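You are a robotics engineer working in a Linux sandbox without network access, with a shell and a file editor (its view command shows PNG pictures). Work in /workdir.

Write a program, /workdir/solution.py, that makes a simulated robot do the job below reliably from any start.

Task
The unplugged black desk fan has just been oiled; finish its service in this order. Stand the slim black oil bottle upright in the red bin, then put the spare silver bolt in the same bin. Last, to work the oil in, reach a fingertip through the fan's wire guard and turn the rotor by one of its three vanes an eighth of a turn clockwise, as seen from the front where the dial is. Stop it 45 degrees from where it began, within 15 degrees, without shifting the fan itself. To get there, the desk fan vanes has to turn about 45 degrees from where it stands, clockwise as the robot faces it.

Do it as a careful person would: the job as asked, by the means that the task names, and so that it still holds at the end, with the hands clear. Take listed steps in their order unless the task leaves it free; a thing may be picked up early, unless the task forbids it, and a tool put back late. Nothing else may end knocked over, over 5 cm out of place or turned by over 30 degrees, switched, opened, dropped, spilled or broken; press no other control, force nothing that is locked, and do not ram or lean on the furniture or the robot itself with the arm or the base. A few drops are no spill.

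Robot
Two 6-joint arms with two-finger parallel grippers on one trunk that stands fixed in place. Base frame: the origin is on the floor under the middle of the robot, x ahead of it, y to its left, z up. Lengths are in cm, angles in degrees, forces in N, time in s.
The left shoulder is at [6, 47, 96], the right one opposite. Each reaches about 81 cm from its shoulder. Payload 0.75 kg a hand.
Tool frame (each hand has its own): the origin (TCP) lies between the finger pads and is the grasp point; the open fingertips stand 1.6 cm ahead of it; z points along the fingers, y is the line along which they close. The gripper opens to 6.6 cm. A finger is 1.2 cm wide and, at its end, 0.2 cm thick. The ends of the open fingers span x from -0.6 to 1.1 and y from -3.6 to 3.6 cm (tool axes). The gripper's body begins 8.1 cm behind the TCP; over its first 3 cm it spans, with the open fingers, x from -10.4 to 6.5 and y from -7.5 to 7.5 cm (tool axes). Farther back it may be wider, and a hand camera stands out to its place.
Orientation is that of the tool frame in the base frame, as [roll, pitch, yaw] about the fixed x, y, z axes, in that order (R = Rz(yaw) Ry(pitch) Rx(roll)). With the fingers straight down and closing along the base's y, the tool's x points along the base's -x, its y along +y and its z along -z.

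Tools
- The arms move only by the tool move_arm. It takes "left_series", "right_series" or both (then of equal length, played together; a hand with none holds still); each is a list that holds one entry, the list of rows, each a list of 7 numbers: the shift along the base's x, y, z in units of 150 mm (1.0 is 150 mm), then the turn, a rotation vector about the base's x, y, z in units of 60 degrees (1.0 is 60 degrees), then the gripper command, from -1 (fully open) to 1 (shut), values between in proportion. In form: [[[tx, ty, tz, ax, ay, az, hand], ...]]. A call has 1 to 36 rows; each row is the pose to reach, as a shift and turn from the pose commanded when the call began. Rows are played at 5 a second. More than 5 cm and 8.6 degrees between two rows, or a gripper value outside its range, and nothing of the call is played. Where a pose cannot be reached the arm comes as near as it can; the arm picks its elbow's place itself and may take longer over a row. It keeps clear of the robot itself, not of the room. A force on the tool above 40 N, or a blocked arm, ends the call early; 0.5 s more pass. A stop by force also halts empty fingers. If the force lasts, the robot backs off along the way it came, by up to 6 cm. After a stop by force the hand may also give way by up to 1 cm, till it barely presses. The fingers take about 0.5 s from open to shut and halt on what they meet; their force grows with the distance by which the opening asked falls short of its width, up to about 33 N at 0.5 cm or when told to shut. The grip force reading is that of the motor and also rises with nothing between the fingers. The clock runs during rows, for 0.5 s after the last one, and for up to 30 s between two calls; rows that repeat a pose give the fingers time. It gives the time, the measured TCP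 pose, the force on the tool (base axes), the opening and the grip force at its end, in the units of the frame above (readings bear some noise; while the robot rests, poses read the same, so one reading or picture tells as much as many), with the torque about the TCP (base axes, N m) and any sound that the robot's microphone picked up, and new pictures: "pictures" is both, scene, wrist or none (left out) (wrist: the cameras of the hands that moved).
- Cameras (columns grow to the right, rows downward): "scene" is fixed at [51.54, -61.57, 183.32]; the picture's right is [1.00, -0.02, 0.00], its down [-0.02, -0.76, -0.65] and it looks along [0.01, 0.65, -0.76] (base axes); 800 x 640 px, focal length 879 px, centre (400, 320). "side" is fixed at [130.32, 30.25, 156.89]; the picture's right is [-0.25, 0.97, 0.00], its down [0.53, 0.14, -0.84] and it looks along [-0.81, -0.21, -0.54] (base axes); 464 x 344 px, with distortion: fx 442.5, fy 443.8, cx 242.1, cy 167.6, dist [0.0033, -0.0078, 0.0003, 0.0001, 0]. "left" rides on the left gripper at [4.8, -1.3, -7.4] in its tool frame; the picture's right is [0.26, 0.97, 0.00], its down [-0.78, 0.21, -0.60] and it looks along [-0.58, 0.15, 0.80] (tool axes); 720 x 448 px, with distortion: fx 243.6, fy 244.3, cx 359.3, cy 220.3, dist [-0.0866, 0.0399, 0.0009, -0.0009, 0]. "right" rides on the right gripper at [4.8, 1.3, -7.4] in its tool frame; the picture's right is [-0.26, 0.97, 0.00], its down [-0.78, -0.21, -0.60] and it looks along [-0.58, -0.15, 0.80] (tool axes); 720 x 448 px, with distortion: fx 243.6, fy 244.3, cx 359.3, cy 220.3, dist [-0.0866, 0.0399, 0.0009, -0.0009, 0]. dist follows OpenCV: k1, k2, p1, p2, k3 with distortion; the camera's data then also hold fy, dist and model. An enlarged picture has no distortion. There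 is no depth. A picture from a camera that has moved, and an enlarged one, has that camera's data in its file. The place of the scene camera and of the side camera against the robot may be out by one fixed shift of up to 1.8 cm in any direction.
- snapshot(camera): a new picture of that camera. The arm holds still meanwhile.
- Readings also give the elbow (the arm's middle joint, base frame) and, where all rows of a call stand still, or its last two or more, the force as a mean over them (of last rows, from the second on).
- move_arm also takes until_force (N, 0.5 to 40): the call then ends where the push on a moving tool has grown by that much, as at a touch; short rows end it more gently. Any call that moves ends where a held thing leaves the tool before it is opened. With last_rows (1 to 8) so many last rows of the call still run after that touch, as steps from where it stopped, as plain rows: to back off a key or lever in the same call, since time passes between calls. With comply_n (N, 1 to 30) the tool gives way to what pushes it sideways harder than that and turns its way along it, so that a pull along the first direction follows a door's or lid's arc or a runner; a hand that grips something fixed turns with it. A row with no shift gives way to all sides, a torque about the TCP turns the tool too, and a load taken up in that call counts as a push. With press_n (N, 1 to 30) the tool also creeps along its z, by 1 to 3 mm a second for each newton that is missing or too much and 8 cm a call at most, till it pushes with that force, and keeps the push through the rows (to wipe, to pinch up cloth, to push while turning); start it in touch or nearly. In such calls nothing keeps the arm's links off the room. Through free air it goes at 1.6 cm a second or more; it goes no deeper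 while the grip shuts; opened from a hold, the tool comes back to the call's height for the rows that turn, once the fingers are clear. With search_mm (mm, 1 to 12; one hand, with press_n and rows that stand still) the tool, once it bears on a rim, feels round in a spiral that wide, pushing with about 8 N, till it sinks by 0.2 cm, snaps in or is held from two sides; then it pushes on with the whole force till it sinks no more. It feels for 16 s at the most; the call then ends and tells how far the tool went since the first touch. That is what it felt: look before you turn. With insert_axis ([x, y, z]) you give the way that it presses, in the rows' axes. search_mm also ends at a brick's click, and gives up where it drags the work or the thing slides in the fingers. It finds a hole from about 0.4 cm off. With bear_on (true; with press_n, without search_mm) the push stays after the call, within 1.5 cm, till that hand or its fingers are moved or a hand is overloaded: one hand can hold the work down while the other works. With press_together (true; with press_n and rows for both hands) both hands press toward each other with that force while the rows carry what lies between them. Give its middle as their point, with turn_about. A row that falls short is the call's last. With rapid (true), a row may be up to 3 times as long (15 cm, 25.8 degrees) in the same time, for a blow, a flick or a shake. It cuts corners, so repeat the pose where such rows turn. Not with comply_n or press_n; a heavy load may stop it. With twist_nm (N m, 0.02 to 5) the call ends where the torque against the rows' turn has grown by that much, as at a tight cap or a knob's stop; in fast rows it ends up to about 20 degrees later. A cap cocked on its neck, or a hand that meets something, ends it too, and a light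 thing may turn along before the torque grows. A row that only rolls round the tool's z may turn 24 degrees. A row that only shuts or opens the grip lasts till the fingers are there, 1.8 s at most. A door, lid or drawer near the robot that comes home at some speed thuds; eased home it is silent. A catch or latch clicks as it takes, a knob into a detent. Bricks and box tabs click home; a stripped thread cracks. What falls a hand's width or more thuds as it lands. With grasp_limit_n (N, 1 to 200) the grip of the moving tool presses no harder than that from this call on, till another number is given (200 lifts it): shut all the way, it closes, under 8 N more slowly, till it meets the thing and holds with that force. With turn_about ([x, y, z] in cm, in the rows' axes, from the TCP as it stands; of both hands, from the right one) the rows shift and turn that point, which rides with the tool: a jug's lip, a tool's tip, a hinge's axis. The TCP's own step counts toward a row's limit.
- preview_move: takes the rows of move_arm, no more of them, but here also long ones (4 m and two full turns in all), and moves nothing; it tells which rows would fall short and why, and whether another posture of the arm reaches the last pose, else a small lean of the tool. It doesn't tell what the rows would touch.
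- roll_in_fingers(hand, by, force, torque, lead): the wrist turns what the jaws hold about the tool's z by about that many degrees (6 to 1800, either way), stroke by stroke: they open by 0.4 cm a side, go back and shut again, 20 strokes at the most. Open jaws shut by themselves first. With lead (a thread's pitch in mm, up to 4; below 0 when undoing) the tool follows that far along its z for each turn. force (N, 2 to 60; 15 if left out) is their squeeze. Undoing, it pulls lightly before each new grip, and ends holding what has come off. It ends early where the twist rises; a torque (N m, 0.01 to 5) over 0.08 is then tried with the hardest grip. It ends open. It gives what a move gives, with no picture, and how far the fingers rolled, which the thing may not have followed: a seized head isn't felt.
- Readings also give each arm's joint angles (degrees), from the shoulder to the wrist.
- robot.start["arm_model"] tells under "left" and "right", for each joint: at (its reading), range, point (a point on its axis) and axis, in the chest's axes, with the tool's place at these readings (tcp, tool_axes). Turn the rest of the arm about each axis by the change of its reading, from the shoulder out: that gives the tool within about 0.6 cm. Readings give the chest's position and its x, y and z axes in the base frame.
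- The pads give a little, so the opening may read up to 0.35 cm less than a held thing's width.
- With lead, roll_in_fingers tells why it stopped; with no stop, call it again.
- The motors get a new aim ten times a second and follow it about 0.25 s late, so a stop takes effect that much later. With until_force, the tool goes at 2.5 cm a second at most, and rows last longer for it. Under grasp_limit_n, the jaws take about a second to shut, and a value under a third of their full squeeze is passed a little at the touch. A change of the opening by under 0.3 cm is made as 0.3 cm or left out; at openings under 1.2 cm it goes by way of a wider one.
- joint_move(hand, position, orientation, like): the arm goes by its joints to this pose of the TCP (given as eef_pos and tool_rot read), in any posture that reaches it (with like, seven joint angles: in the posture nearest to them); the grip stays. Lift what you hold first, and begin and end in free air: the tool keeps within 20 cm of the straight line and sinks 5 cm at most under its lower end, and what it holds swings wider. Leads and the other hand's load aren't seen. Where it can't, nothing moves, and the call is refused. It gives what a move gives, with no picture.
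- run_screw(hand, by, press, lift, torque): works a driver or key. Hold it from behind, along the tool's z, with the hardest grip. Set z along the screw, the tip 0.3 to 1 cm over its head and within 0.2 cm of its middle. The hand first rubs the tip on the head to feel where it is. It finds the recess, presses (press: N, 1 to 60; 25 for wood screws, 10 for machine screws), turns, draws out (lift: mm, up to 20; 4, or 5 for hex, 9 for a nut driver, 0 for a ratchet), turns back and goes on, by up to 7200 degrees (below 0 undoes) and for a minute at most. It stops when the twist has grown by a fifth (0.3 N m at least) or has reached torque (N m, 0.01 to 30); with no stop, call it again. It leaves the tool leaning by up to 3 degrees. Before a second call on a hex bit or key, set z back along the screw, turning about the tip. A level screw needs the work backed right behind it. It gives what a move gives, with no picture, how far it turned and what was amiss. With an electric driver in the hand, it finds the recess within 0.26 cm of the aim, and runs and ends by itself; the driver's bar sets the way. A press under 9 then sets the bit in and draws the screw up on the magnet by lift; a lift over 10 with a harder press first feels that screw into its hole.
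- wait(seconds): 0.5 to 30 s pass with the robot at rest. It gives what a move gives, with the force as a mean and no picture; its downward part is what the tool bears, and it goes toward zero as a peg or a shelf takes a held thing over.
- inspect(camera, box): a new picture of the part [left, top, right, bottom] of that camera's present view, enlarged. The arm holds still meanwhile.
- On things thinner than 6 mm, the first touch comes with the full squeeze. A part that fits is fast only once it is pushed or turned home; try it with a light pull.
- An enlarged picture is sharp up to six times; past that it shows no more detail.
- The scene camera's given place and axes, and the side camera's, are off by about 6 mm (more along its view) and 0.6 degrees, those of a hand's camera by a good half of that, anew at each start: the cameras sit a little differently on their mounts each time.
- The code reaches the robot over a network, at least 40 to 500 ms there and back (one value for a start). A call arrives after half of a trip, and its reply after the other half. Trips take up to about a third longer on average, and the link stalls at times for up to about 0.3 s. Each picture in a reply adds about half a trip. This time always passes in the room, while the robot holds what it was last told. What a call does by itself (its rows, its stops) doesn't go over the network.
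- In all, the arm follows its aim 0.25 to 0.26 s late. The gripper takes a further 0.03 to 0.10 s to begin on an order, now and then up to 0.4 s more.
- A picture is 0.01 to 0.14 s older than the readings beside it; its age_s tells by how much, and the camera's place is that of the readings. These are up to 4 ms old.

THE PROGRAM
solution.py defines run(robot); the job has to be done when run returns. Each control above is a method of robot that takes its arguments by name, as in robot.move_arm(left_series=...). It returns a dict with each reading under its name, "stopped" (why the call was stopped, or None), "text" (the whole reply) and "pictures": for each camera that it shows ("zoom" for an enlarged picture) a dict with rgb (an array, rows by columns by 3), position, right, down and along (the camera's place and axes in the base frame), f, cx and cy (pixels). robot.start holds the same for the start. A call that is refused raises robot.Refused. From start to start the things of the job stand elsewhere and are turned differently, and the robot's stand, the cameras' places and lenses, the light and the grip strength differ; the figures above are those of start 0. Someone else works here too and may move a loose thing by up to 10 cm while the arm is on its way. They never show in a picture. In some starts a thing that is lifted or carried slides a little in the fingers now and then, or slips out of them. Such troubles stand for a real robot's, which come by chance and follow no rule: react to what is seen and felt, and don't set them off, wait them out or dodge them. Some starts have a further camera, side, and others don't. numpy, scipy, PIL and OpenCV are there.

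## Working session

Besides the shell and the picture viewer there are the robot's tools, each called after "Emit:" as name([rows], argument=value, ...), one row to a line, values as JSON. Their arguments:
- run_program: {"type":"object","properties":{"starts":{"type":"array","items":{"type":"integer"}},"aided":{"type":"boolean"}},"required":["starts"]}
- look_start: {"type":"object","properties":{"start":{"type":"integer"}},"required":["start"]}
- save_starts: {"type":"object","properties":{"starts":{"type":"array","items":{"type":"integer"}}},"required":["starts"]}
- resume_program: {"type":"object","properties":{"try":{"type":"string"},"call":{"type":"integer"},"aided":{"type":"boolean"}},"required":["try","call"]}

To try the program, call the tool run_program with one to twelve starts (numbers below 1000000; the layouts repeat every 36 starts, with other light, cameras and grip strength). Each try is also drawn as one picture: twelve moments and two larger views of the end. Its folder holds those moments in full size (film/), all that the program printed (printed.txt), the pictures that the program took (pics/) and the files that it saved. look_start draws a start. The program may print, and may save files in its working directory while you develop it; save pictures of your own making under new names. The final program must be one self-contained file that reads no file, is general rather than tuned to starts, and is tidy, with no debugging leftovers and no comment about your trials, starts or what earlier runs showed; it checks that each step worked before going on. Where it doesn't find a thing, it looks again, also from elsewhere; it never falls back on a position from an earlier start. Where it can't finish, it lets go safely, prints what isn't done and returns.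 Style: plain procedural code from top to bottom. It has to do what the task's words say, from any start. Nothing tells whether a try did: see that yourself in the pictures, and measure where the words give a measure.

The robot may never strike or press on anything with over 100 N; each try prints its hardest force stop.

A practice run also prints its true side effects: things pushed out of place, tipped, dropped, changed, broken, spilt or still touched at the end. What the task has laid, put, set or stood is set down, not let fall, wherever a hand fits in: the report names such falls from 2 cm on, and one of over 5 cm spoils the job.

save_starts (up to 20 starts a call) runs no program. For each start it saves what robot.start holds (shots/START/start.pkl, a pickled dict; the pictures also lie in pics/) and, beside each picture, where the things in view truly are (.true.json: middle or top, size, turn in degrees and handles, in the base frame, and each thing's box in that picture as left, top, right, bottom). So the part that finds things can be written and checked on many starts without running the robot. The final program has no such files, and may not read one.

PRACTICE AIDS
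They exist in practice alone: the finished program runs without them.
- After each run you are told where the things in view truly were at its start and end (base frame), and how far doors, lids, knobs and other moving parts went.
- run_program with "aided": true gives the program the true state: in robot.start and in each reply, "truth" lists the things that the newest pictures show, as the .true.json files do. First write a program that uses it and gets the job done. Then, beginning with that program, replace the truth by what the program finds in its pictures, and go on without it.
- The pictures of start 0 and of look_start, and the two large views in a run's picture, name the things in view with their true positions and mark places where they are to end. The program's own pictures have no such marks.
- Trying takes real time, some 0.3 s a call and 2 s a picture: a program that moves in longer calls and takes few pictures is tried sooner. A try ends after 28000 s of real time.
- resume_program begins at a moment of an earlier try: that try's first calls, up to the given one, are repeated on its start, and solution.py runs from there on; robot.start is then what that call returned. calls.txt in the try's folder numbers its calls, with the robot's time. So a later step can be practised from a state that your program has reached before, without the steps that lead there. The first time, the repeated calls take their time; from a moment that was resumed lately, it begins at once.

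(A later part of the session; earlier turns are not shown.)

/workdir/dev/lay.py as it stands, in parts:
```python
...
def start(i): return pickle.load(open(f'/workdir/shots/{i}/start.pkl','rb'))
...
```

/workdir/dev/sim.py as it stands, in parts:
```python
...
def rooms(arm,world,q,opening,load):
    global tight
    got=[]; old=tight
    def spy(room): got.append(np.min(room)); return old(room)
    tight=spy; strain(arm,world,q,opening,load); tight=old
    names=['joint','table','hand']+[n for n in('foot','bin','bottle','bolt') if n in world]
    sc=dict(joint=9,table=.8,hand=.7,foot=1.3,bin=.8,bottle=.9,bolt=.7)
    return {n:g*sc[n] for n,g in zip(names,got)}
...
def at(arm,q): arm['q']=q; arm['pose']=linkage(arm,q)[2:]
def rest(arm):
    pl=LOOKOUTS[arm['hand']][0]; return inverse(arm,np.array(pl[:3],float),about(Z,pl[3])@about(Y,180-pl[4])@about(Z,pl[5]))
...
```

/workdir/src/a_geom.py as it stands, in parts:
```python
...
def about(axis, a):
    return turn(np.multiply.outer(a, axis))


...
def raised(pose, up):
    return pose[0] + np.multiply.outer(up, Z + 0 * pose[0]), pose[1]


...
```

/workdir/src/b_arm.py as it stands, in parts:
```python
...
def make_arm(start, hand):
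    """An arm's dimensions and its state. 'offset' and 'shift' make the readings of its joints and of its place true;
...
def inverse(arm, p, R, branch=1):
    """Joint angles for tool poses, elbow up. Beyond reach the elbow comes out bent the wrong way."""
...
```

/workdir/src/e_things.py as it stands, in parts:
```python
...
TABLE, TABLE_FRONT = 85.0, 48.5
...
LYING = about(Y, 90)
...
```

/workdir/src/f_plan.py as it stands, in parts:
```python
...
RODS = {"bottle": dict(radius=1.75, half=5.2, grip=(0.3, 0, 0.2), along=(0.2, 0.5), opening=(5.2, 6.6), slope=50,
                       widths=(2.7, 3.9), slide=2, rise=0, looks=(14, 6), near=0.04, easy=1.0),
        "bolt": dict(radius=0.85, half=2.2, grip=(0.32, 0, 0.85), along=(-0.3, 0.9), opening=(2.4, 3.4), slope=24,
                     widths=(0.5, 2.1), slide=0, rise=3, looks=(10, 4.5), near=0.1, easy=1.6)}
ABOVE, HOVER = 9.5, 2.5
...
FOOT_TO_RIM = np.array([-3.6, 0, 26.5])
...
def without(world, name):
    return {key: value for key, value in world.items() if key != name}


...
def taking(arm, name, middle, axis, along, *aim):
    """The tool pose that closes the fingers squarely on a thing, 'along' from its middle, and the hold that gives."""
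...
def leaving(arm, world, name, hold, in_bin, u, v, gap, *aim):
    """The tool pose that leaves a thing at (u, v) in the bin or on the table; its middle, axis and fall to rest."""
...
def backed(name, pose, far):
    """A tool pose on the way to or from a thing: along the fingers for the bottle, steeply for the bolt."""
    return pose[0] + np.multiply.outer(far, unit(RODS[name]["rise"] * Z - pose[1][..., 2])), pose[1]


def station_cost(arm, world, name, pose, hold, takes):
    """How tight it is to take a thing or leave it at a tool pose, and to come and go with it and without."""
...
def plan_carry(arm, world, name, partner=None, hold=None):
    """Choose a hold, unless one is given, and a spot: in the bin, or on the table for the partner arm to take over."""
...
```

Emit:
run_program(starts=[20,21,22,23,24,25,26,27,28,29], aided=false)

```text
start 20: the program ran to its end; ended at 775 s after 373 calls; force stops 0; side effects: none; picture: runs/030_start20/film.png
truly, at the start (base frame, cm): sealed contact oil bottle middle [53.4, -8.4, 91.5], turned 69.0 degrees; rework bin top [63.8, 6.1, 85.3], turned 142.0 degrees; bolt middle [59.5, -25.3, 85.9], turned 88.0 degrees; rework bin middle [63.8, 6.1, 88.0], turned 142.0 degrees; desk fan vanes middle [69.3, -20.0, 111.5], turned to -0.0 degrees (shut 0.0, open 180.0)
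truly, at the end (base frame, cm): sealed contact oil bottle middle [66.4, 8.6, 91.8], turned 94.0 degrees; rework bin top [63.8, 6.1, 85.3], turned 142.0 degrees; bolt middle [63.0, 2.2, 86.2], turned -34.0 degrees; rework bin middle [63.8, 6.1, 88.0], turned 142.0 degrees; desk fan vanes middle [69.3, -20.0, 111.5], turned to 44.9 degrees (shut 0.0, open 180.0); desk fan speed dial middle [66.5, -20.0, 89.7], turned to 0.0 degrees (shut 0.0, open 120.0); desk fan middle [73.5, -20.0, 104.9], turned -90.0 degrees
truly, parts that move: desk fan vanes turns from 0 (shut) to 180 (open) degrees: -0 at the start, -0 to 45 on the way, 44.9 at the end; desk fan speed dial turns from 0 (shut) to 120 (open) degrees: 0 at the start, 0 to 0 on the way, 0 at the end; programming jig power switch turns from -7 (shut) to 7 (open) degrees: -7 at the start, -7 to -7 on the way, -7 at the end; programming jig flash key slides from 0 (shut) to 3 (open) mm: -0 at the start, -0 to -0 on the way, -0 at the end; programming jig test key slides from 0 (shut) to 3 (open) mm: -0 at the start, -0 to -0 on the way, -0 at the end; programming jig clamp turns from 0 (shut) to 80 (open) degrees: -0 at the start, -0 to -0 on the way, -0 at the end; insulation tester power switch turns from -7 (shut) to 7 (open) degrees: -7 at the start, -7 to -7 on the way, -7 at the end; insulation tester voltage dial turns from -70 (shut) to 70 (open) degrees: -70 at the start, -70 to -70 on the way, -70 at the end
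Done: bottle and bolt are in the bin, and the rotor has turned by 44 degrees.

start 21: the program ran to its end; ended at 1476 s after 525 calls; force stops 4, the hardest at 40 N; side effects: sealed contact oil bottle tipped; picture: runs/030_start21/film.png
truly, at the start (base frame, cm): sealed contact oil bottle middle [56.7, -4.7, 91.5], turned 99.0 degrees; rework bin top [67.2, 7.1, 85.3], turned 93.0 degrees; bolt middle [57.2, -22.4, 85.9], turned -15.0 degrees; rework bin middle [67.2, 7.1, 88.0], turned 93.0 degrees; desk fan vanes middle [69.3, -20.0, 111.5], turned to -0.0 degrees (shut 0.0, open 180.0)
truly, at the end (base frame, cm): sealed contact oil bottle middle [51.1, -12.6, 86.8], turned -101.0 degrees; rework bin top [67.4, 1.2, 85.3], turned 93.0 degrees; bolt middle [57.2, -22.4, 85.9], turned -15.0 degrees; rework bin middle [67.4, 1.2, 88.0], turned 93.0 degrees; desk fan vanes middle [69.3, -20.0, 111.5], turned to -0.0 degrees (shut 0.0, open 180.0); desk fan speed dial middle [66.5, -20.0, 89.7], turned to 0.0 degrees (shut 0.0, open 120.0); desk fan middle [73.5, -20.0, 104.9], turned -90.0 degrees
truly, parts that move: desk fan vanes turns from 0 (shut) to 180 (open) degrees: -0 at the start, -0 to -0 on the way, -0 at the end; desk fan speed dial turns from 0 (shut) to 120 (open) degrees: 0 at the start, 0 to 0 on the way, 0 at the end; insulation tester power switch turns from -7 (shut) to 7 (open) degrees: -7 at the start, -7 to -7 on the way, -7 at the end; programming jig power switch turns from -7 (shut) to 7 (open) degrees: -7 at the start, -7 to -7 on the way, -7 at the end; programming jig flash key slides from 0 (shut) to 3 (open) mm: -0 at the start, -0 to -0 on the way, -0 at the end; programming jig test key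 slides from 0 (shut) to 3 (open) mm: -0 at the start, -0 to -0 on the way, -0 at the end
Not done: the bottle into the bin, the bolt into the bin, the rotor's turn; the bottle is still not in the bin after many tries.

start 22: the program ran to its end; ended at 562 s after 234 calls; force stops 0; side effects: none; picture: runs/030_start22/film.png
truly, at the start (base frame, cm): sealed contact oil bottle middle [54.0, -5.0, 91.5], turned -33.0 degrees; rework bin top [58.2, 19.8, 85.3], turned 107.0 degrees; bolt middle [57.3, -25.6, 85.9], turned 114.0 degrees; rework bin middle [58.2, 19.8, 88.0], turned 107.0 degrees; desk fan vanes middle [69.3, -20.0, 111.5], turned to -0.0 degrees (shut 0.0, open 180.0)
truly, at the end (base frame, cm): sealed contact oil bottle middle [62.7, 20.4, 91.8], turned 14.0 degrees; rework bin top [58.2, 19.8, 85.3], turned 107.0 degrees; bolt middle [59.0, 17.9, 86.1], turned 165.0 degrees; rework bin middle [58.2, 19.8, 88.0], turned 107.0 degrees; desk fan vanes middle [69.4, -20.0, 111.5], turned to 46.6 degrees (shut 0.0, open 180.0); desk fan speed dial middle [66.5, -20.1, 89.7], turned to 0.0 degrees (shut 0.0, open 120.0); desk fan middle [73.5, -20.0, 104.9], turned -90.0 degrees
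truly, parts that move: desk fan vanes turns from 0 (shut) to 180 (open) degrees: -0 at the start, -0 to 46.6 on the way, 46.6 at the end; desk fan speed dial turns from 0 (shut) to 120 (open) degrees: 0 at the start, 0 to 0 on the way, 0 at the end; insulation tester power switch turns from -7 (shut) to 7 (open) degrees: -7 at the start, -7 to -7 on the way, -7 at the end; programming jig power switch turns from -7 (shut) to 7 (open) degrees: -7 at the start, -7 to -7 on the way, -7 at the end; programming jig test key slides from 0 (shut) to 3 (open) mm: -0 at the start, -0 to -0 on the way, -0 at the end; programming jig clamp turns from 0 (shut) to 80 (open) degrees: -0 at the start, -0 to -0 on the way, -0 at the end; programming jig flash key slides from 0 (shut) to 3 (open) mm: -0 at the start, -0 to -0 on the way, -0 at the end; insulation tester hood turns from 0 (shut) to 80 (open) degrees: -0 at the start, -0 to -0 on the way, -0 at the end
Done: bottle and bolt are in the bin, and the rotor has turned by 47 degrees.

start 23: the program ran to its end; ended at 526 s after 234 calls; force stops 0; side effects: none; picture: runs/030_start23/film.png
truly, at the start (base frame, cm): sealed contact oil bottle middle [55.3, -0.1, 91.5], turned 11.0 degrees; rework bin top [56.1, 16.4, 85.3], turned -34.0 degrees; bolt middle [55.8, -17.2, 85.9], turned -154.0 degrees; rework bin middle [56.1, 16.4, 88.0], turned -34.0 degrees; desk fan vanes middle [69.3, -15.0, 111.5], turned to -0.0 degrees (shut 0.0, open 180.0)
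truly, at the end (base frame, cm): sealed contact oil bottle middle [55.3, 11.1, 91.8], turned 32.0 degrees; rework bin top [56.1, 16.4, 85.3], turned -34.0 degrees; bolt middle [59.3, 18.3, 86.2], turned 148.0 degrees; rework bin middle [56.1, 16.4, 88.0], turned -34.0 degrees; desk fan vanes middle [69.4, -15.1, 111.5], turned to 46.1 degrees (shut 0.0, open 180.0); desk fan speed dial middle [66.6, -15.1, 89.7], turned to 0.0 degrees (shut 0.0, open 120.0); desk fan middle [73.6, -15.0, 104.9], turned -89.0 degrees
truly, parts that move: desk fan vanes turns from 0 (shut) to 180 (open) degrees: -0 at the start, -0 to 46.1 on the way, 46.1 at the end; desk fan speed dial turns from 0 (shut) to 120 (open) degrees: 0 at the start, 0 to 0 on the way, 0 at the end; insulation tester power switch turns from -7 (shut) to 7 (open) degrees: -7 at the start, -7 to -7 on the way, -7 at the end; programming jig power switch turns from -7 (shut) to 7 (open) degrees: -7 at the start, -7 to -7 on the way, -7 at the end; programming jig flash key slides from 0 (shut) to 3 (open) mm: -0 at the start, -0 to -0 on the way, -0 at the end; programming jig test key slides from 0 (shut) to 3 (open) mm: -0 at the start, -0 to -0 on the way, -0 at the end; programming jig clamp turns from 0 (shut) to 80 (open) degrees: -0 at the start, -0 to -0 on the way, -0 at the end; insulation tester hood turns from 0 (shut) to 80 (open) degrees: -0 at the start, -0 to -0 on the way, -0 at the end
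Done: bottle and bolt are in the bin, and the rotor has turned by 46 degrees.

start 24: the program ran to its end; ended at 472 s after 238 calls; force stops 0; side effects: none; picture: runs/030_start24/film.png
truly, at the start (base frame, cm): sealed contact oil bottle middle [51.6, -14.8, 91.5], turned 116.0 degrees; rework bin top [55.7, 5.2, 85.3], turned 78.0 degrees; bolt middle [50.0, -25.1, 85.8], turned 179.0 degrees; rework bin middle [55.7, 5.2, 88.0], turned 78.0 degrees; desk fan vanes middle [69.3, -20.0, 111.5], turned to -0.0 degrees (shut 0.0, open 180.0)
truly, at the end (base frame, cm): sealed contact oil bottle middle [58.6, 2.1, 91.8], turned 106.0 degrees; rework bin top [55.7, 5.1, 85.3], turned 78.0 degrees; bolt middle [53.0, 2.5, 86.2], turned 141.0 degrees; rework bin middle [55.7, 5.1, 88.0], turned 78.0 degrees; desk fan vanes middle [69.4, -20.0, 111.5], turned to 43.8 degrees (shut 0.0, open 180.0); desk fan speed dial middle [66.5, -20.0, 89.7], turned to 0.0 degrees (shut 0.0, open 120.0); desk fan middle [73.5, -20.0, 104.9], turned -90.0 degrees
truly, parts that move: desk fan vanes turns from 0 (shut) to 180 (open) degrees: -0 at the start, -0 to 43.8 on the way, 43.8 at the end; desk fan speed dial turns from 0 (shut) to 120 (open) degrees: 0 at the start, 0 to 0 on the way, 0 at the end; programming jig flash key slides from 0 (shut) to 3 (open) mm: -0 at the start, -0 to -0 on the way, -0 at the end; programming jig test key slides from 0 (shut) to 3 (open) mm: -0 at the start, -0 to -0 on the way, -0 at the end; insulation tester power switch turns from -7 (shut) to 7 (open) degrees: -7 at the start, -7 to -7 on the way, -7 at the end; programming jig power switch turns from -7 (shut) to 7 (open) degrees: -7 at the start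, -7 to -7 on the way, -7 at the end; programming jig clamp turns from 0 (shut) to 80 (open) degrees: -0 at the start, -0 to -0 on the way, -0 at the end; insulation tester hood turns from 0 (shut) to 80 (open) degrees: -0 at the start, -0 to -0 on the way, -0 at the end
Done: bottle and bolt are in the bin, and the rotor has turned by 44 degrees.

start 25: the program ran to its end; ended at 691 s after 307 calls; force stops 0; side effects: none; picture: runs/030_start25/film.png
truly, at the start (base frame, cm): sealed contact oil bottle middle [52.6, -2.7, 91.5], turned -110.0 degrees; rework bin top [61.2, 10.9, 85.3], turned 155.0 degrees; bolt middle [57.2, -11.2, 85.9], turned -152.0 degrees; rework bin middle [61.2, 10.9, 88.0], turned 155.0 degrees; desk fan vanes middle [69.3, -20.0, 111.5], turned to -0.0 degrees (shut 0.0, open 180.0)
truly, at the end (base frame, cm): sealed contact oil bottle middle [64.7, 12.6, 91.8], turned -81.0 degrees; rework bin top [61.2, 10.9, 85.3], turned 155.0 degrees; bolt middle [61.7, 8.0, 86.2], turned -22.0 degrees; rework bin middle [61.2, 10.9, 88.0], turned 155.0 degrees; desk fan vanes middle [69.4, -20.1, 111.5], turned to 46.9 degrees (shut 0.0, open 180.0); desk fan speed dial middle [66.5, -20.1, 89.7], turned to 0.0 degrees (shut 0.0, open 120.0); desk fan middle [73.6, -20.0, 104.9], turned -89.0 degrees
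truly, parts that move: desk fan vanes turns from 0 (shut) to 180 (open) degrees: -0 at the start, -0 to 46.9 on the way, 46.9 at the end; desk fan speed dial turns from 0 (shut) to 120 (open) degrees: 0 at the start, 0 to 0 on the way, 0 at the end; programming jig power switch turns from -7 (shut) to 7 (open) degrees: -7 at the start, -7 to -7 on the way, -7 at the end; programming jig flash key slides from 0 (shut) to 3 (open) mm: -0 at the start, -0 to -0 on the way, -0 at the end; programming jig test key slides from 0 (shut) to 3 (open) mm: -0 at the start, -0 to -0 on the way, -0 at the end; insulation tester power switch turns from -7 (shut) to 7 (open) degrees: -7 at the start, -7 to -7 on the way, -7 at the end; insulation tester voltage dial turns from -70 (shut) to 70 (open) degrees: -70 at the start, -70 to -70 on the way, -70 at the end; programming jig clamp turns from 0 (shut) to 80 (open) degrees: -0 at the start, -0 to -0 on the way, -0 at the end
Done: bottle and bolt are in the bin, and the rotor has turned by 47 degrees.

start 26: the program ran to its end; ended at 597 s after 294 calls; force stops 0; side effects: none; picture: runs/030_start26/film.png
truly, at the start (base frame, cm): sealed contact oil bottle middle [55.0, -10.5, 91.5], turned 74.0 degrees; rework bin top [54.7, 4.9, 85.3], turned 143.0 degrees; bolt middle [57.0, -17.8, 85.9], turned 4.0 degrees; rework bin middle [54.7, 4.9, 88.0], turned 143.0 degrees; desk fan vanes middle [69.3, -25.0, 111.5], turned to -0.0 degrees (shut 0.0, open 180.0)
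truly, at the end (base frame, cm): sealed contact oil bottle middle [54.2, -1.1, 91.8], turned 73.0 degrees; rework bin top [55.9, 4.3, 85.3], turned 143.0 degrees; bolt middle [57.3, 4.9, 86.0], turned -35.0 degrees; rework bin middle [55.9, 4.3, 88.0], turned 143.0 degrees; desk fan vanes middle [69.4, -25.0, 111.5], turned to 47.4 degrees (shut 0.0, open 180.0); desk fan speed dial middle [66.5, -25.0, 89.7], turned to 0.0 degrees (shut 0.0, open 120.0); desk fan middle [73.5, -25.0, 104.9], turned -90.0 degrees
truly, parts that move: desk fan vanes turns from 0 (shut) to 180 (open) degrees: -0 at the start, -0 to 47.4 on the way, 47.4 at the end; desk fan speed dial turns from 0 (shut) to 120 (open) degrees: 0 at the start, 0 to 0 on the way, 0 at the end; programming jig flash key slides from 0 (shut) to 3 (open) mm: -0 at the start, -0 to -0 on the way, -0 at the end; programming jig power switch turns from -7 (shut) to 7 (open) degrees: -7 at the start, -7 to -7 on the way, -7 at the end; programming jig test key slides from 0 (shut) to 3 (open) mm: -0 at the start, -0 to -0 on the way, -0 at the end; insulation tester power switch turns from -7 (shut) to 7 (open) degrees: -7 at the start, -7 to -7 on the way, -7 at the end; programming jig clamp turns from 0 (shut) to 80 (open) degrees: -0 at the start, -0 to -0 on the way, -0 at the end; insulation tester hood turns from 0 (shut) to 80 (open) degrees: -0 at the start, -0 to -0 on the way, -0 at the end
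Done: bottle and bolt are in the bin, and the rotor has turned by 48 degrees.

start 27: the program ran to its end; ended at 582 s after 280 calls; force stops 0; side effects: none; picture: runs/030_start27/film.png
truly, at the start (base frame, cm): sealed contact oil bottle middle [53.8, -10.4, 91.5], turned 54.0 degrees; rework bin top [61.5, 17.9, 85.3], turned 8.0 degrees; bolt middle [52.6, -19.3, 85.9], turned -44.0 degrees; rework bin middle [61.5, 17.9, 88.0], turned 8.0 degrees; desk fan vanes middle [69.3, -20.0, 111.5], turned to -0.0 degrees (shut 0.0, open 180.0)
truly, at the end (base frame, cm): sealed contact oil bottle middle [63.0, 13.7, 91.8], turned 73.0 degrees; rework bin top [61.5, 17.9, 85.3], turned 8.0 degrees; bolt middle [62.3, 17.9, 86.0], turned -1.0 degrees; rework bin middle [61.5, 17.9, 88.0], turned 8.0 degrees; desk fan vanes middle [69.3, -20.0, 111.5], turned to 46.0 degrees (shut 0.0, open 180.0); desk fan speed dial middle [66.5, -20.0, 89.7], turned to 0.0 degrees (shut 0.0, open 120.0); desk fan middle [73.5, -20.0, 104.9], turned -90.0 degrees
truly, parts that move: desk fan vanes turns from 0 (shut) to 180 (open) degrees: -0 at the start, -0 to 46 on the way, 46 at the end; desk fan speed dial turns from 0 (shut) to 120 (open) degrees: 0 at the start, 0 to 0 on the way, 0 at the end; programming jig power switch turns from -7 (shut) to 7 (open) degrees: -7 at the start, -7 to -7 on the way, -7 at the end; programming jig test key slides from 0 (shut) to 3 (open) mm: -0 at the start, -0 to -0 on the way, -0 at the end; programming jig flash key slides from 0 (shut) to 3 (open) mm: -0 at the start, -0 to -0 on the way, -0 at the end; insulation tester power switch turns from -7 (shut) to 7 (open) degrees: -7 at the start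, -7 to -7 on the way, -7 at the end; programming jig clamp turns from 0 (shut) to 80 (open) degrees: -0 at the start, -0 to -0 on the way, -0 at the end; insulation tester hood turns from 0 (shut) to 80 (open) degrees: -0 at the start, -0 to -0 on the way, -0 at the end
Done: bottle and bolt are in the bin, and the rotor has turned by 46 degrees.

start 28: the program ran to its end; ended at 590 s after 263 calls; force stops 0; side effects: none; picture: runs/030_start28/film.png
truly, at the start (base frame, cm): sealed contact oil bottle middle [55.7, -5.1, 91.5], turned 56.0 degrees; rework bin top [61.2, 20.4, 85.3], turned -131.0 degrees; bolt middle [54.6, -28.7, 85.9], turned -42.0 degrees; rework bin middle [61.2, 20.4, 88.0], turned -131.0 degrees; desk fan vanes middle [69.3, -20.0, 111.5], turned to -0.0 degrees (shut 0.0, open 180.0)
truly, at the end (base frame, cm): sealed contact oil bottle middle [62.9, 16.9, 91.8], turned 85.0 degrees; rework bin top [61.4, 20.9, 85.3], turned -131.0 degrees; bolt middle [61.9, 22.0, 86.2], turned -28.0 degrees; rework bin middle [61.4, 20.9, 88.0], turned -131.0 degrees; desk fan vanes middle [69.4, -20.1, 111.5], turned to 44.5 degrees (shut 0.0, open 180.0); desk fan speed dial middle [66.6, -20.2, 89.7], turned to 0.0 degrees (shut 0.0, open 120.0); desk fan middle [73.6, -20.1, 104.9], turned -89.0 degrees
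truly, parts that move: desk fan vanes turns from 0 (shut) to 180 (open) degrees: -0 at the start, -0 to 44.5 on the way, 44.5 at the end; desk fan speed dial turns from 0 (shut) to 120 (open) degrees: 0 at the start, 0 to 0 on the way, 0 at the end; insulation tester power switch turns from -7 (shut) to 7 (open) degrees: -7 at the start, -7 to -7 on the way, -7 at the end; programming jig power switch turns from -7 (shut) to 7 (open) degrees: -7 at the start, -7 to -7 on the way, -7 at the end; programming jig flash key slides from 0 (shut) to 3 (open) mm: -0 at the start, -0 to -0 on the way, -0 at the end; programming jig test key slides from 0 (shut) to 3 (open) mm: -0 at the start, -0 to -0 on the way, -0 at the end; programming jig clamp turns from 0 (shut) to 80 (open) degrees: -0 at the start, -0 to -0 on the way, -0 at the end; insulation tester hood turns from 0 (shut) to 80 (open) degrees: -0 at the start, -0 to -0 on the way, -0 at the end
Done: bottle and bolt are in the bin, and the rotor has turned by 45 degrees.

start 29: the program ran to its end; ended at 390 s after 191 calls; force stops 0; side effects: none; picture: runs/030_start29/film.png
truly, at the start (base frame, cm): sealed contact oil bottle middle [53.2, -13.3, 91.5], turned 57.0 degrees; rework bin top [55.3, 3.4, 85.3], turned -6.0 degrees; bolt middle [50.7, -21.8, 85.9], turned -1.0 degrees; rework bin middle [55.3, 3.4, 88.0], turned -6.0 degrees; desk fan vanes middle [69.3, -25.0, 111.5], turned to -0.0 degrees (shut 0.0, open 180.0)
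truly, at the end (base frame, cm): sealed contact oil bottle middle [55.4, -1.7, 91.8], turned 65.0 degrees; rework bin top [54.6, 3.7, 85.3], turned -7.0 degrees; bolt middle [52.7, 1.8, 86.2], turned -170.0 degrees; rework bin middle [54.6, 3.7, 88.0], turned -7.0 degrees; desk fan vanes middle [69.3, -25.0, 111.5], turned to 50.1 degrees (shut 0.0, open 180.0); desk fan speed dial middle [66.5, -25.0, 89.7], turned to 0.0 degrees (shut 0.0, open 120.0); desk fan middle [73.5, -25.0, 104.9], turned -90.0 degrees
truly, parts that move: desk fan vanes turns from 0 (shut) to 180 (open) degrees: -0 at the start, -0 to 50.1 on the way, 50.1 at the end; desk fan speed dial turns from 0 (shut) to 120 (open) degrees: 0 at the start, 0 to 0 on the way, 0 at the end; programming jig flash key slides from 0 (shut) to 3 (open) mm: -0 at the start, -0 to -0 on the way, -0 at the end; programming jig test key slides from 0 (shut) to 3 (open) mm: -0 at the start, -0 to -0 on the way, -0 at the end; programming jig power switch turns from -7 (shut) to 7 (open) degrees: -7 at the start, -7 to -7 on the way, -7 at the end; insulation tester power switch turns from -7 (shut) to 7 (open) degrees: -7 at the start, -7 to -7 on the way, -7 at the end; insulation tester voltage dial turns from -70 (shut) to 70 (open) degrees: -70 at the start, -70 to -70 on the way, -70 at the end; programming jig clamp turns from 0 (shut) to 80 (open) degrees: -0 at the start, -0 to -0 on the way, -0 at the end
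Done: bottle and bolt are in the bin, and the rotor has turned by 51 degrees.
```

View /workdir/runs/030_start21/film.png

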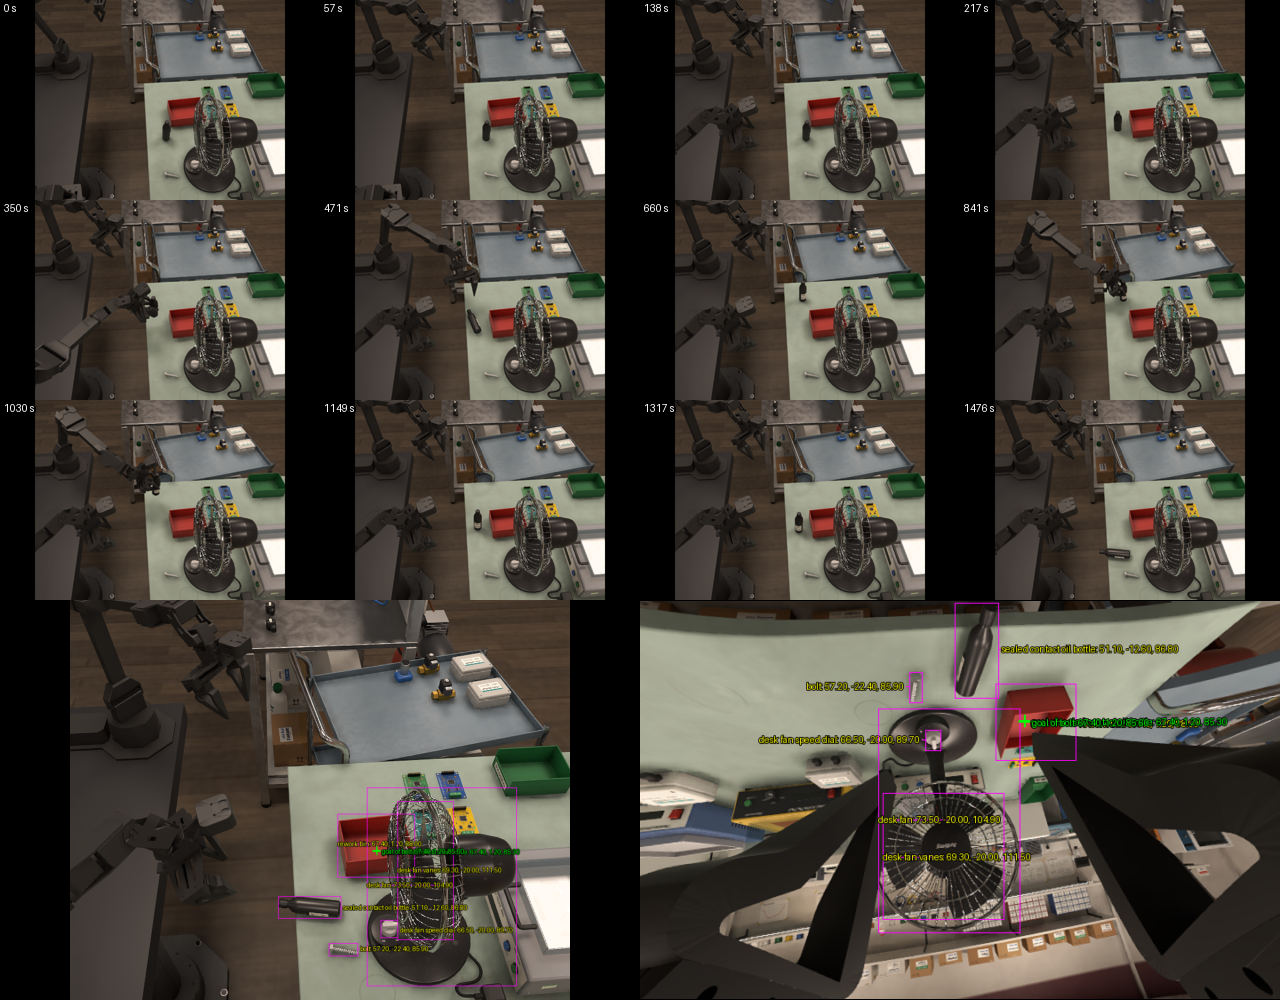

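```bash
cd /workdir; ls runs/030_start21 runs/030_start21/film; ls runs/030_start21/pics | wc -l; ls runs/030_start21/pics | grep png | tr '\n' ' ' | cut -c1-3000; sed -n 1,5p runs/030_start21/calls.txt
```

```text
runs/030_start21:
calls.txt
film
film.png
pics
printed.txt
solution.py

runs/030_start21/film:
00_0s.png
01_57s.png
02_138s.png
03_217s.png
04_350s.png
05_471s.png
06_660s.png
07_841s.png
08_1030s.png
09_1149s.png
10_1317s.png
11_1476s.png
230
000_left.png 000_right.png 000_scene.png 000_side.png 004_left.png 007_left.png 011_left.png 014_left.png 017_left.png 023_right.png 026_right.png 029_right.png 033_right.png 036_right.png 042_left.png 043_right.png 044_scene.png 045_side.png 048_right.png 050_right.png 081_left.png 082_right.png 084_scene.png 085_side.png 088_right.png 090_right.png 121_left.png 122_right.png 123_scene.png 124_side.png 127_right.png 129_right.png 158_left.png 159_right.png 160_scene.png 161_side.png 164_left.png 166_left.png 176_left.png 177_right.png 178_scene.png 179_side.png 182_left.png 184_left.png 213_left.png 214_right.png 215_scene.png 216_side.png 218_left.png 221_left.png 228_left.png 229_right.png 230_scene.png 231_side.png 234_left.png 236_left.png 263_left.png 264_right.png 265_scene.png 266_side.png 268_left.png 276_left.png 277_right.png 278_scene.png 279_side.png 281_left.png 284_left.png 311_left.png 312_right.png 313_scene.png 314_side.png 316_left.png 318_left.png 347_left.png 348_right.png 349_scene.png 350_side.png 352_left.png 354_left.png 383_left.png 384_right.png 385_scene.png 386_side.png 388_left.png 390_left.png 418_left.png 419_right.png 420_scene.png 421_side.png 423_right.png 425_right.png 453_left.png 454_right.png 455_scene.png 456_side.png 458_right.png 460_right.png 488_left.png 489_right.png 490_scene.png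 491_side.png 493_left.png 495_left.png 523_left.png 524_right.png 525_scene.png 526_side.png 528_right.png 530_right.png 560_left.png 561_right.png 562_scene.png 563_side.png 566_left.png 567_right.png 
1 14.1 s move_arm
2 15.5 s move_arm
3 16.6 s move_arm
4 22.9 s move_arm
5 23.9 s move_arm
```

```bash
cd /workdir; cat dev/sim.py; cat dev/lay.py; cat mont.py
```

```text
"""offline check of the carry paths: ideal arms, true world. sim.py first last"""
from env import *
def tworld(i):
    L=lay.layout(i%20); c=lambda n:np.array(L[n]['centre'])
    W=dict(bin=(np.r_[c('bin')[:2],TABLE],about(Z,L['bin']['yaw'])),foot=(c('fan')-FOOT_TO_RIM,np.eye(3)),bottle=(c('bottle'),np.eye(3)),
           bolt=(np.r_[c('bolt')[:2],TABLE+.85],about(Z,L['bolt']['yaw'])@LYING))
    if i>=20:
        r=np.random.default_rng(i); fy=W['foot'][0][1]
        while True:
            W['bin']=(np.array([r.uniform(55,66),fy+r.uniform(24.5,39),TABLE]),about(Z,r.uniform(-180,180)))
            W['bottle']=(np.array([r.uniform(50,62),fy+r.uniform(0,21),TABLE+STANDING]),np.eye(3))
            W['bolt']=(np.array([r.uniform(50.4,59),fy+r.uniform(-10,8),TABLE+.85]),about(Z,r.uniform(-180,180))@LYING)
            if placed(BIN_HULL,*W['bin'])[:,0].min()>TABLE_FRONT and distance('bin',W['bin'],W['bottle'][0]-4*Z)>4.5 and not in_bin(W,'bottle') and min(norm((W[n][0]-W['foot'][0])[:2]) for n in('bottle','bolt'))>14.5 and norm((W['bolt'][0]-W['bottle'][0])[:2])>5.2: break
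    return W
def rooms(arm,world,q,opening,load):
    global tight
    got=[]; old=tight
    def spy(room): got.append(np.min(room)); return old(room)
    tight=spy; strain(arm,world,q,opening,load); tight=old
    names=['joint','table','hand']+[n for n in('foot','bin','bottle','bolt') if n in world]
    sc=dict(joint=9,table=.8,hand=.7,foot=1.3,bin=.8,bottle=.9,bolt=.7)
    return {n:g*sc[n] for n,g in zip(names,got)}
def go(arm,world,goal,load,tag):
    path=plan_way(arm,world,goal,load); dense=np.concatenate([np.linspace(a,b,4) for a,b in zip([arm['q']]+list(path),path)])
    r=rooms(arm,world,dense,arm['width'],load); p,R=linkage(arm,dense)[2:]
    s=' '.join('%s %.1f'%(k,v) for k,v in r.items() if v<(2 if k=='joint' else 1.8 if not(load and k=='table') else 1))
    if load and load['name']=='bottle':
        tilt=np.degrees(np.arccos((R@load['hold'][1])[:,2].min())); s+=' tilt %.0f'%tilt*int(tilt>25)
    if load:
        m=p+R@load['hold'][0]; s+=' x %.0f'%m[:,0].min()*int(m[:,0].min()<49.5); s+=' high %.0f'%(m[:,2].max()-TABLE)*int(m[:,2].max()>TABLE+20)
    d=np.abs(goal-arm['q']).max()
    at(arm,goal); return ' [%s %.0f%s]'%(tag,d,' '*bool(s)+s) if s or d>200 and load else ''
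def at(arm,q): arm['q']=q; arm['pose']=linkage(arm,q)[2:]
def rest(arm):
    pl=LOOKOUTS[arm['hand']][0]; return inverse(arm,np.array(pl[:3],float),about(Z,pl[3])@about(Y,180-pl[4])@about(Z,pl[5]))
def play_out(i,W=None):
    W=W or tworld(i); s=lay.start(0); arms={h:make_arm(s,h) for h in('left','right')}; out=[]; tried=[]
    for a in arms.values(): at(a,rest(a))
    for _ in range(7):
        name='bolt' if is_put_away(W,'bottle') else 'bottle'
        if is_put_away(W,name): break
        plan=choose_plan(arms,W,name,tried)
        if plan is None: out.append('NOPLAN '+name); break
        tried.append(route(plan)); arm=plan['arm']; rod=RODS[name]
        pose,hold=taking(arm,name,W[name][0],W[name][1][:,2],*plan['x'][:4]); t='%s:%s%s %.1f a%.1f'%(name[:4],arm['hand'][0],'>'*bool(plan['partner']),plan['cost'],plan['x'][0])
        arm['width']=arm['opening']=OPEN
        t+=go(arm,W,inverse(arm,*backed(name,pose,rod['looks'][0])),None,'to')
        at(arm,inverse(arm,*raised(pose,3))); arm['width']=3.3 if name=='bottle' else .84; arm['opening']=0; del W[name]
        load=dict(name=name,hold=hold); partner=plan['partner']
        plan=plan_carry(arm,W,name,partner,hold); t+=' / %.1f'%plan['cost']
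        spot,mid,axis,fall=leaving(arm,W,name,hold,partner is None,*plan['x'][4:10])
        t+=go(arm,W,inverse(arm,*raised(spot,ABOVE if partner is None else 4)),load,'carry')
        at(arm,inverse(arm,*spot)); W[name]=on_table(name,(mid,np.eye(3) if name=='bottle' else about(Z,angle(axis[1],axis[0]))@LYING))
        arm['width']=arm['opening']=rod['opening'][0]; at(arm,inverse(arm,*backed(name,spot,12)))
        t+=go(arm,W,rest(arm),None,'home'); out.append(t)
    print(i,' | '.join(out),flush=True)
if __name__=='__main__':
    for i in range(int(sys.argv[1]),int(sys.argv[2])): play_out(i)
import json,pickle,numpy as np
def layout(i):
    T=json.load(open(f'/workdir/shots/{i}/pics/000_scene.true.json'))['things']
    g=lambda n:[t for t in T if n in t['name'] and 'centre' in t]
    return {k:(g(n) or [None])[0] for k,n in(('bottle','bottle'),('bolt','bolt'),('bin','bin'),('fan','vanes'))}
def start(i): return pickle.load(open(f'/workdir/shots/{i}/start.pkl','rb'))
if __name__=='__main__':
    for i in range(20):
        L=layout(i); s=start(i)
        print(i,*[f"{k} {L[k]['centre'][:2]} {L[k].get('yaw','')}" if L[k] else f'{k} none' for k in L],s['chest position'],list(s['pictures']))
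import sys,cv2,numpy as np
out,cols,w,h=sys.argv[1],int(sys.argv[2]),int(sys.argv[3]),int(sys.argv[4])
ims=[]
for f in sys.argv[5:]:
    m=cv2.imread(f); s=min(w/m.shape[1],h/m.shape[0]); m=cv2.resize(m,None,fx=s,fy=s,interpolation=cv2.INTER_AREA if s<1 else cv2.INTER_CUBIC)
    c=np.zeros((h,w,3),np.uint8); c[:m.shape[0],:m.shape[1]]=m[:h,:w]; cv2.putText(c,f.split('/')[-1][:-4],(4,14),0,0.5,(0,255,255),1); ims.append(c)
while len(ims)%cols: ims.append(np.zeros_like(ims[0]))
cv2.imwrite(out,np.vstack([np.hstack(ims[i:i+cols]) for i in range(0,len(ims),cols)]))
```

```bash
cd /workdir/dev; cat > s21.py <<'EOF'
from sim import *
W=dict(bin=(np.array([67.4,1.2,TABLE]),about(Z,93)),foot=(np.array([69.3,-20,111.5])-FOOT_TO_RIM,np.eye(3)),bottle=(np.array([56.7,-4.7,91.5]),np.eye(3)),bolt=(np.array([57.2,-22.4,85.85]),about(Z,-15)@LYING))
s=lay.start(0); arms={h:make_arm(s,h) for h in('left','right')}
for a in arms.values(): at(a,rest(a))
for b in ((56.7,-4.7),(52,5),(52,15),(55,22)):
    W['bottle']=(np.array([*b,91.5]),np.eye(3))
    for a,p in (('left',None),('right',None),('right','left'),('left','left'),('left','right')):
        pl=plan_carry(arms[a],W,'bottle',p and arms[p]); print(b,a,p,'%.2f'%pl['cost'],pl['x'].round(1))
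EOF
python3 s21.py; cd ..; P=runs/030_start21/pics; python3 - <<'EOF'
import cv2,numpy as np
P='/workdir/runs/030_start21/pics/'
ims=[]
for n in (44,84,123,160,178,215,230,265,278,313,349,385,420,455,490,525,562):
    m=cv2.imread(P+'%03d_scene.png'%n)[230:600,350:720].copy(); m=cv2.resize(m,(256,256),interpolation=cv2.INTER_AREA); cv2.putText(m,str(n),(4,14),0,.5,(0,255,255),1); ims.append(m)
while len(ims)%6: ims.append(ims[0]*0)
cv2.imwrite('/workdir/v/a.png',np.vstack([np.hstack(ims[i:i+6]) for i in range(0,len(ims),6)]))
EOF
```

```text
(56.7, -4.7) left None 5.14 [  0.7  67.1  30.3 -82.4  -2.8   3.1   0.   76.6   8.7 -33.4  -0.   80.  -10.2 180. ]
(56.7, -4.7) right None 5.79 [  0.7  68.3 -39.4  86.   -2.7   3.3   0.   53.8   3.8  28.7   0.4  74.8  -3.6  60.3]
(56.7, -4.7) right left 0.77 [ -0.3  44.7 -20.3 -38.   53.7  -0.5   0.   12.2 -11.4  17.   -0.3  47.8  18.9 -34.3]
(56.7, -4.7) left left 1.05 [  0.7  58.4  27.4 -39.5  57.   18.    0.   70.1  27.  -68.3   0.2  31.   19.2  74.1]
(56.7, -4.7) left right 1.28 [  0.7  58.2  27.2 -25.   53.9  -3.8   0.   52.7  21.8 -25.3  -0.3  41.  -13.4  -2.6]
(52, 5) left None 2.81 [  0.7  65.1 -40.3  76.2   1.6  -0.1   0.1  42.5 -19.3   1.7   0.7  79.2  30.8 -30.2]
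(52, 5) right None 5.60 [  0.7  74.5 -26.   40.4  -2.7   3.8   0.   56.  -18.   -3.9  -0.1  12.2  -8.8 107.3]
(52, 5) right left 0.65 [  -0.3   54.2  -22.3  -19.3   53.8    2.8    0.    62.5   -5.8   41.8    0.5   41.7   15.2 -173.3]
(52, 5) left left 0.22 [  -0.3   36.8  -14.   -23.3   57.3   18.     0.    56.6  -43.1   31.5    0.3   31.   -18.9 -124.4]
(52, 5) left right 0.54 [  -0.3   42.7   28.5  -47.1   53.7   -0.2    0.    46.3   41.1   -7.3   -0.2   45.6  -17.5 -162.4]
(52, 15) left None 2.90 [   0.6   65.7  -37.3   58.3    0.5    3.2    0.1   59.7  -15.5    8.6    0.4   38.4   -9.2 -105.9]
(52, 15) right None 6.42 [  0.6  79.2 -14.7  56.2  -2.7   3.9   0.8  49.5  -1.3  22.2  -0.1  66.9 -27.  115.1]
(52, 15) right left 1.62 [   0.5   78.1   13.8   19.9   53.4    2.8    0.    55.8   42.5   33.5   -0.1   40.7   14.3 -142.8]
(52, 15) left left 0.17 [ -0.3  28.4 -22.6 -18.4  57.   18.    0.   27.1 -43.9  21.7   0.3  30.5  18.9 126.8]
(52, 15) left right 0.53 [ -0.3  38.5 -35.2  81.2  53.5  -0.5   0.  -14.8  41.4  38.3  -0.2  44.4 -16.1 -87.1]
(55, 22) left None 2.82 [  0.7  66.5 -38.7 -12.2   0.6   3.3   0.   58.2  -1.8  32.6  -0.   71.   -0.8 -73.4]
(55, 22) right None 20.51 [  0.7  73.9  -0.  -17.   -2.7   3.1   0.   62.  -36.  -28.6   0.6   8.7 -50.   60.6]
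(55, 22) right left 15.39 [  0.7  79.   -1.4  77.6  53.7   4.    0.   33.   -2.6  26.   -0.3  40.3  13.5 -86. ]
(55, 22) left left 0.17 [ -0.3  27.3 -23.5  99.8  56.6  18.    0.   39.1 -17.2  34.    0.2  31.  -19.6  13.7]
(55, 22) left right 0.52 [  -0.3   36.9   37.4  -91.    53.8    0.1    0.    28.1   33.9  -12.5   -0.2   45.8  -17.3 -102.3]
```

View /workdir/v/a.png

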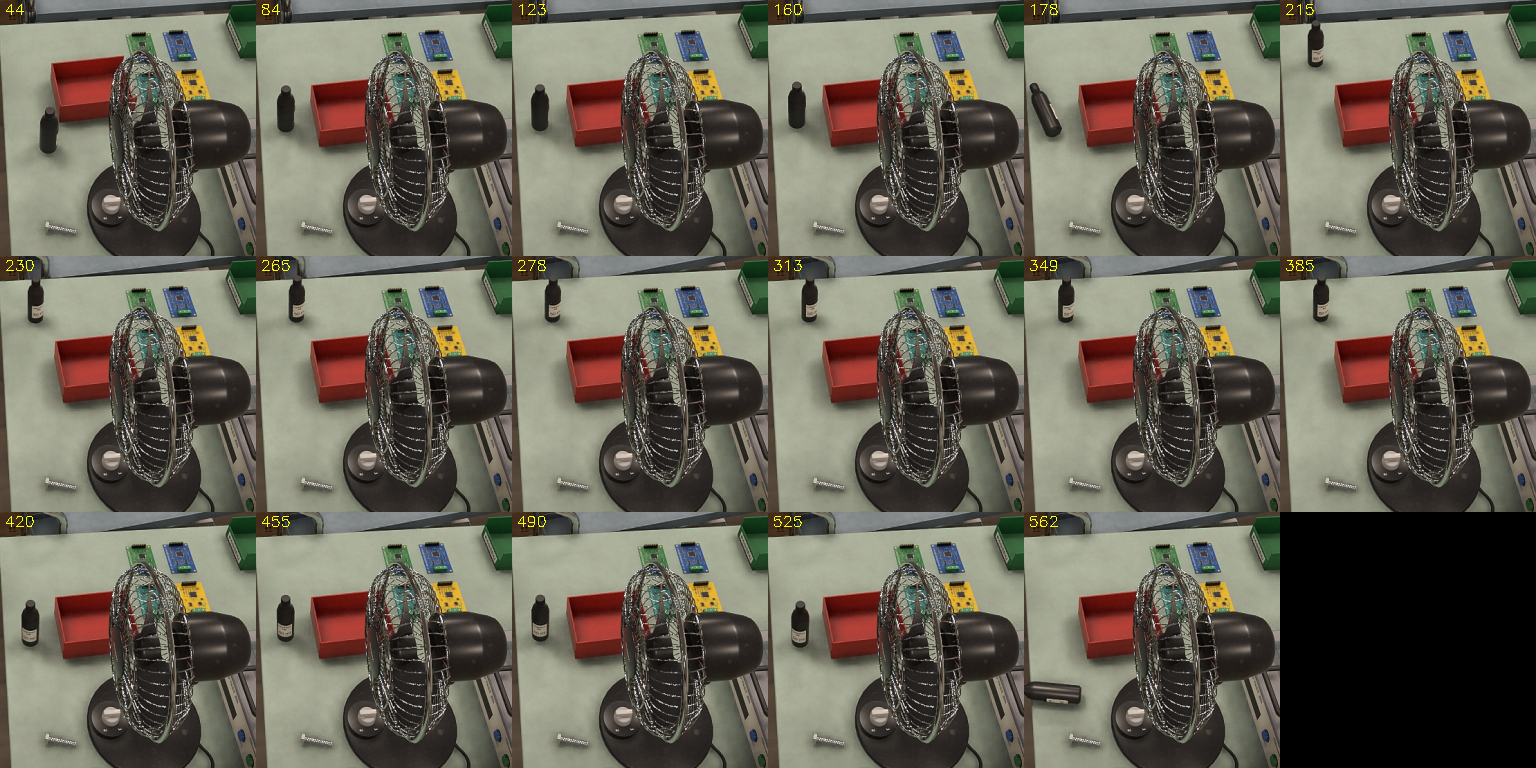

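```bash
cd /workdir/dev; cat > s22.py <<'EOF'
from sim import *
s=lay.start(0); arms={h:make_arm(s,h) for h in('left','right')}
for a in arms.values(): at(a,rest(a))
print({k:arms['left'][k] for k in('upper','fore','tool','crank','shoulder')}, arms['left']['limits'])
def fmt(r): return ' '.join('%s %.1f'%kv for kv in r.items() if kv[1]<(25 if kv[0]=='joint' else 3))
def explain(arm,W,name):
    pl=plan_carry(arm,W,name); x=pl['x']; rod=RODS[name]; O=without(W,name)
    pose,hold=taking(arm,name,W[name][0],W[name][1][:,2],*x[:4]); spot,mid,axis,fall=leaving(arm,W,name,hold,True,*x[4:10])
    print(name,arm['hand'],'%.2f'%pl['cost'],x[:10].round(1),'mid',mid,'slope %.0f'%np.degrees(np.arccos(-spot[1][2,2])),'hold',hold[1],'q',inverse(arm,*spot).round())
    H=(hold[0][None],hold[1][None])
    print('  take %.2f leave %.2f'%(station_cost(arm,O,name,(pose[0][None],pose[1][None]),H,True)[0],station_cost(arm,O,name,(spot[0][None],spot[1][None]),H,False)[0]))
    for f in (0,5,12): print('   empty',f,fmt(rooms(arm,O,inverse(arm,*backed(name,spot,f)),rod['opening'][0],None)))
    for f in (0,ABOVE): print('   laden',f,fmt(rooms(arm,O,inverse(arm,*raised(spot,f)),rod['widths'][1],dict(name=name,hold=hold))))
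    return mid
W=dict(bin=(np.array([67.4,1.2,TABLE]),about(Z,93)),foot=(np.array([69.3,-20,111.5])-FOOT_TO_RIM,np.eye(3)),bottle=(np.array([52,10,91.5]),np.eye(3)),bolt=(np.array([57.2,-22.4,85.85]),about(Z,-15)@LYING))
if __name__=='__main__':
    for b in ((67.2,7.1),(67.4,1.2),(68,0.5)):
        W['bin']=(np.array([*b,TABLE]),about(Z,93)); W['bottle']=(np.array([52,10,91.5]),np.eye(3))
        W['bolt']=(np.array([57.2,-22.4,85.85]),about(Z,-15)@LYING)
        m=explain(arms['left'],W,'bottle'); W['bottle']=(m,np.eye(3)); W['bolt']=(np.array([53,8,85.85]),about(Z,60)@LYING); explain(arms['left'],W,'bolt')
EOF
python3 s22.py
```

```text
{'upper': np.float64(30.580989192634043), 'fore': np.float64(30.006914203229897), 'tool': np.float64(19.980733219779495), 'crank': np.float64(11.224664338797544), 'shoulder': array([ 5.99, 46.99, 95.99])} [[-175. -104.    2. -175. -105. -175.]
 [ 175.   70.  178.  175.  126.  175.]]
bottle left 1.19 [  0.7  53.9 -37.8  54.9   2.7  -2.6   0.   77.7 -42.3 -18.5] mid [69.68  9.93 91.8 ] slope 66 hold [-0.91 -0.   -0.41] q [-25.  53.  52. -65.  23.  73.]
  take 0.28 leave 0.56
   empty 0 
   empty 5 
   empty 12 
   laden 0 
   laden 9.5 
bolt left 3.80 [   0.6   21.2   -7.5 -138.5    1.3    4.7    1.1   41.3   14.   -30.6] mid [62.47  8.11 89.07] slope 44 hold [-0.98 -0.   -0.19] q [-39.  48.  55.  26.  39. -50.]
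  take 0.62 leave 0.92
   empty 0 
   empty 5 
   empty 12 
   laden 0 
   laden 9.5 
bottle left 2.71 [  0.6  66.6 -39.4  -7.9   2.2  -1.1   0.9  49.8 -36.8 -24. ] mid [68.34  3.49 91.8 ] slope 77 hold [-0.98 -0.   -0.22] q [ -30.   58.   50. -106.   18.  111.]
  take 0.45 leave 1.16
   empty 0 
   empty 5 
   empty 12 
   laden 0 
   laden 9.5 
bolt left 7.29 [ 0.3 21.2 -7.6 79.9  2.6  6.3  0.  44.8  9.8 56.1] mid [60.98  3.45 86.44] slope 46 hold [ 0.98  0.   -0.19] q [-42.  51.  57.  23.  29.  37.]
  take 0.56 leave 6.68
   empty 0 
   empty 5 
   empty 12 
   laden 0 
   laden 9.5 
bottle left 5.55 [  0.7  67.  -39.7  13.7   0.6   3.2   0.   14.3  11.   24.3] mid [64.74  0.98 91.8 ] slope 78 hold [-0.98 -0.   -0.21] q [ -34.   54.   58. -122.   19.  127.]
  take 0.45 leave 0.91
   empty 0 
   empty 5 
   empty 12 
   laden 0 
   laden 9.5 
bolt left 7.84 [ -0.5  21.7   1.3  34.4   4.1   6.3   0.   39.5 -10.3 121. ] mid [61.47  4.28 86.64] slope 41 hold [ 1.    0.   -0.04] q [-35.  53.  51. -19.  38. 135.]
  take 0.60 leave 7.16
   empty 0 
   empty 5 
   empty 12 
   laden 0 
   laden 9.5 
```

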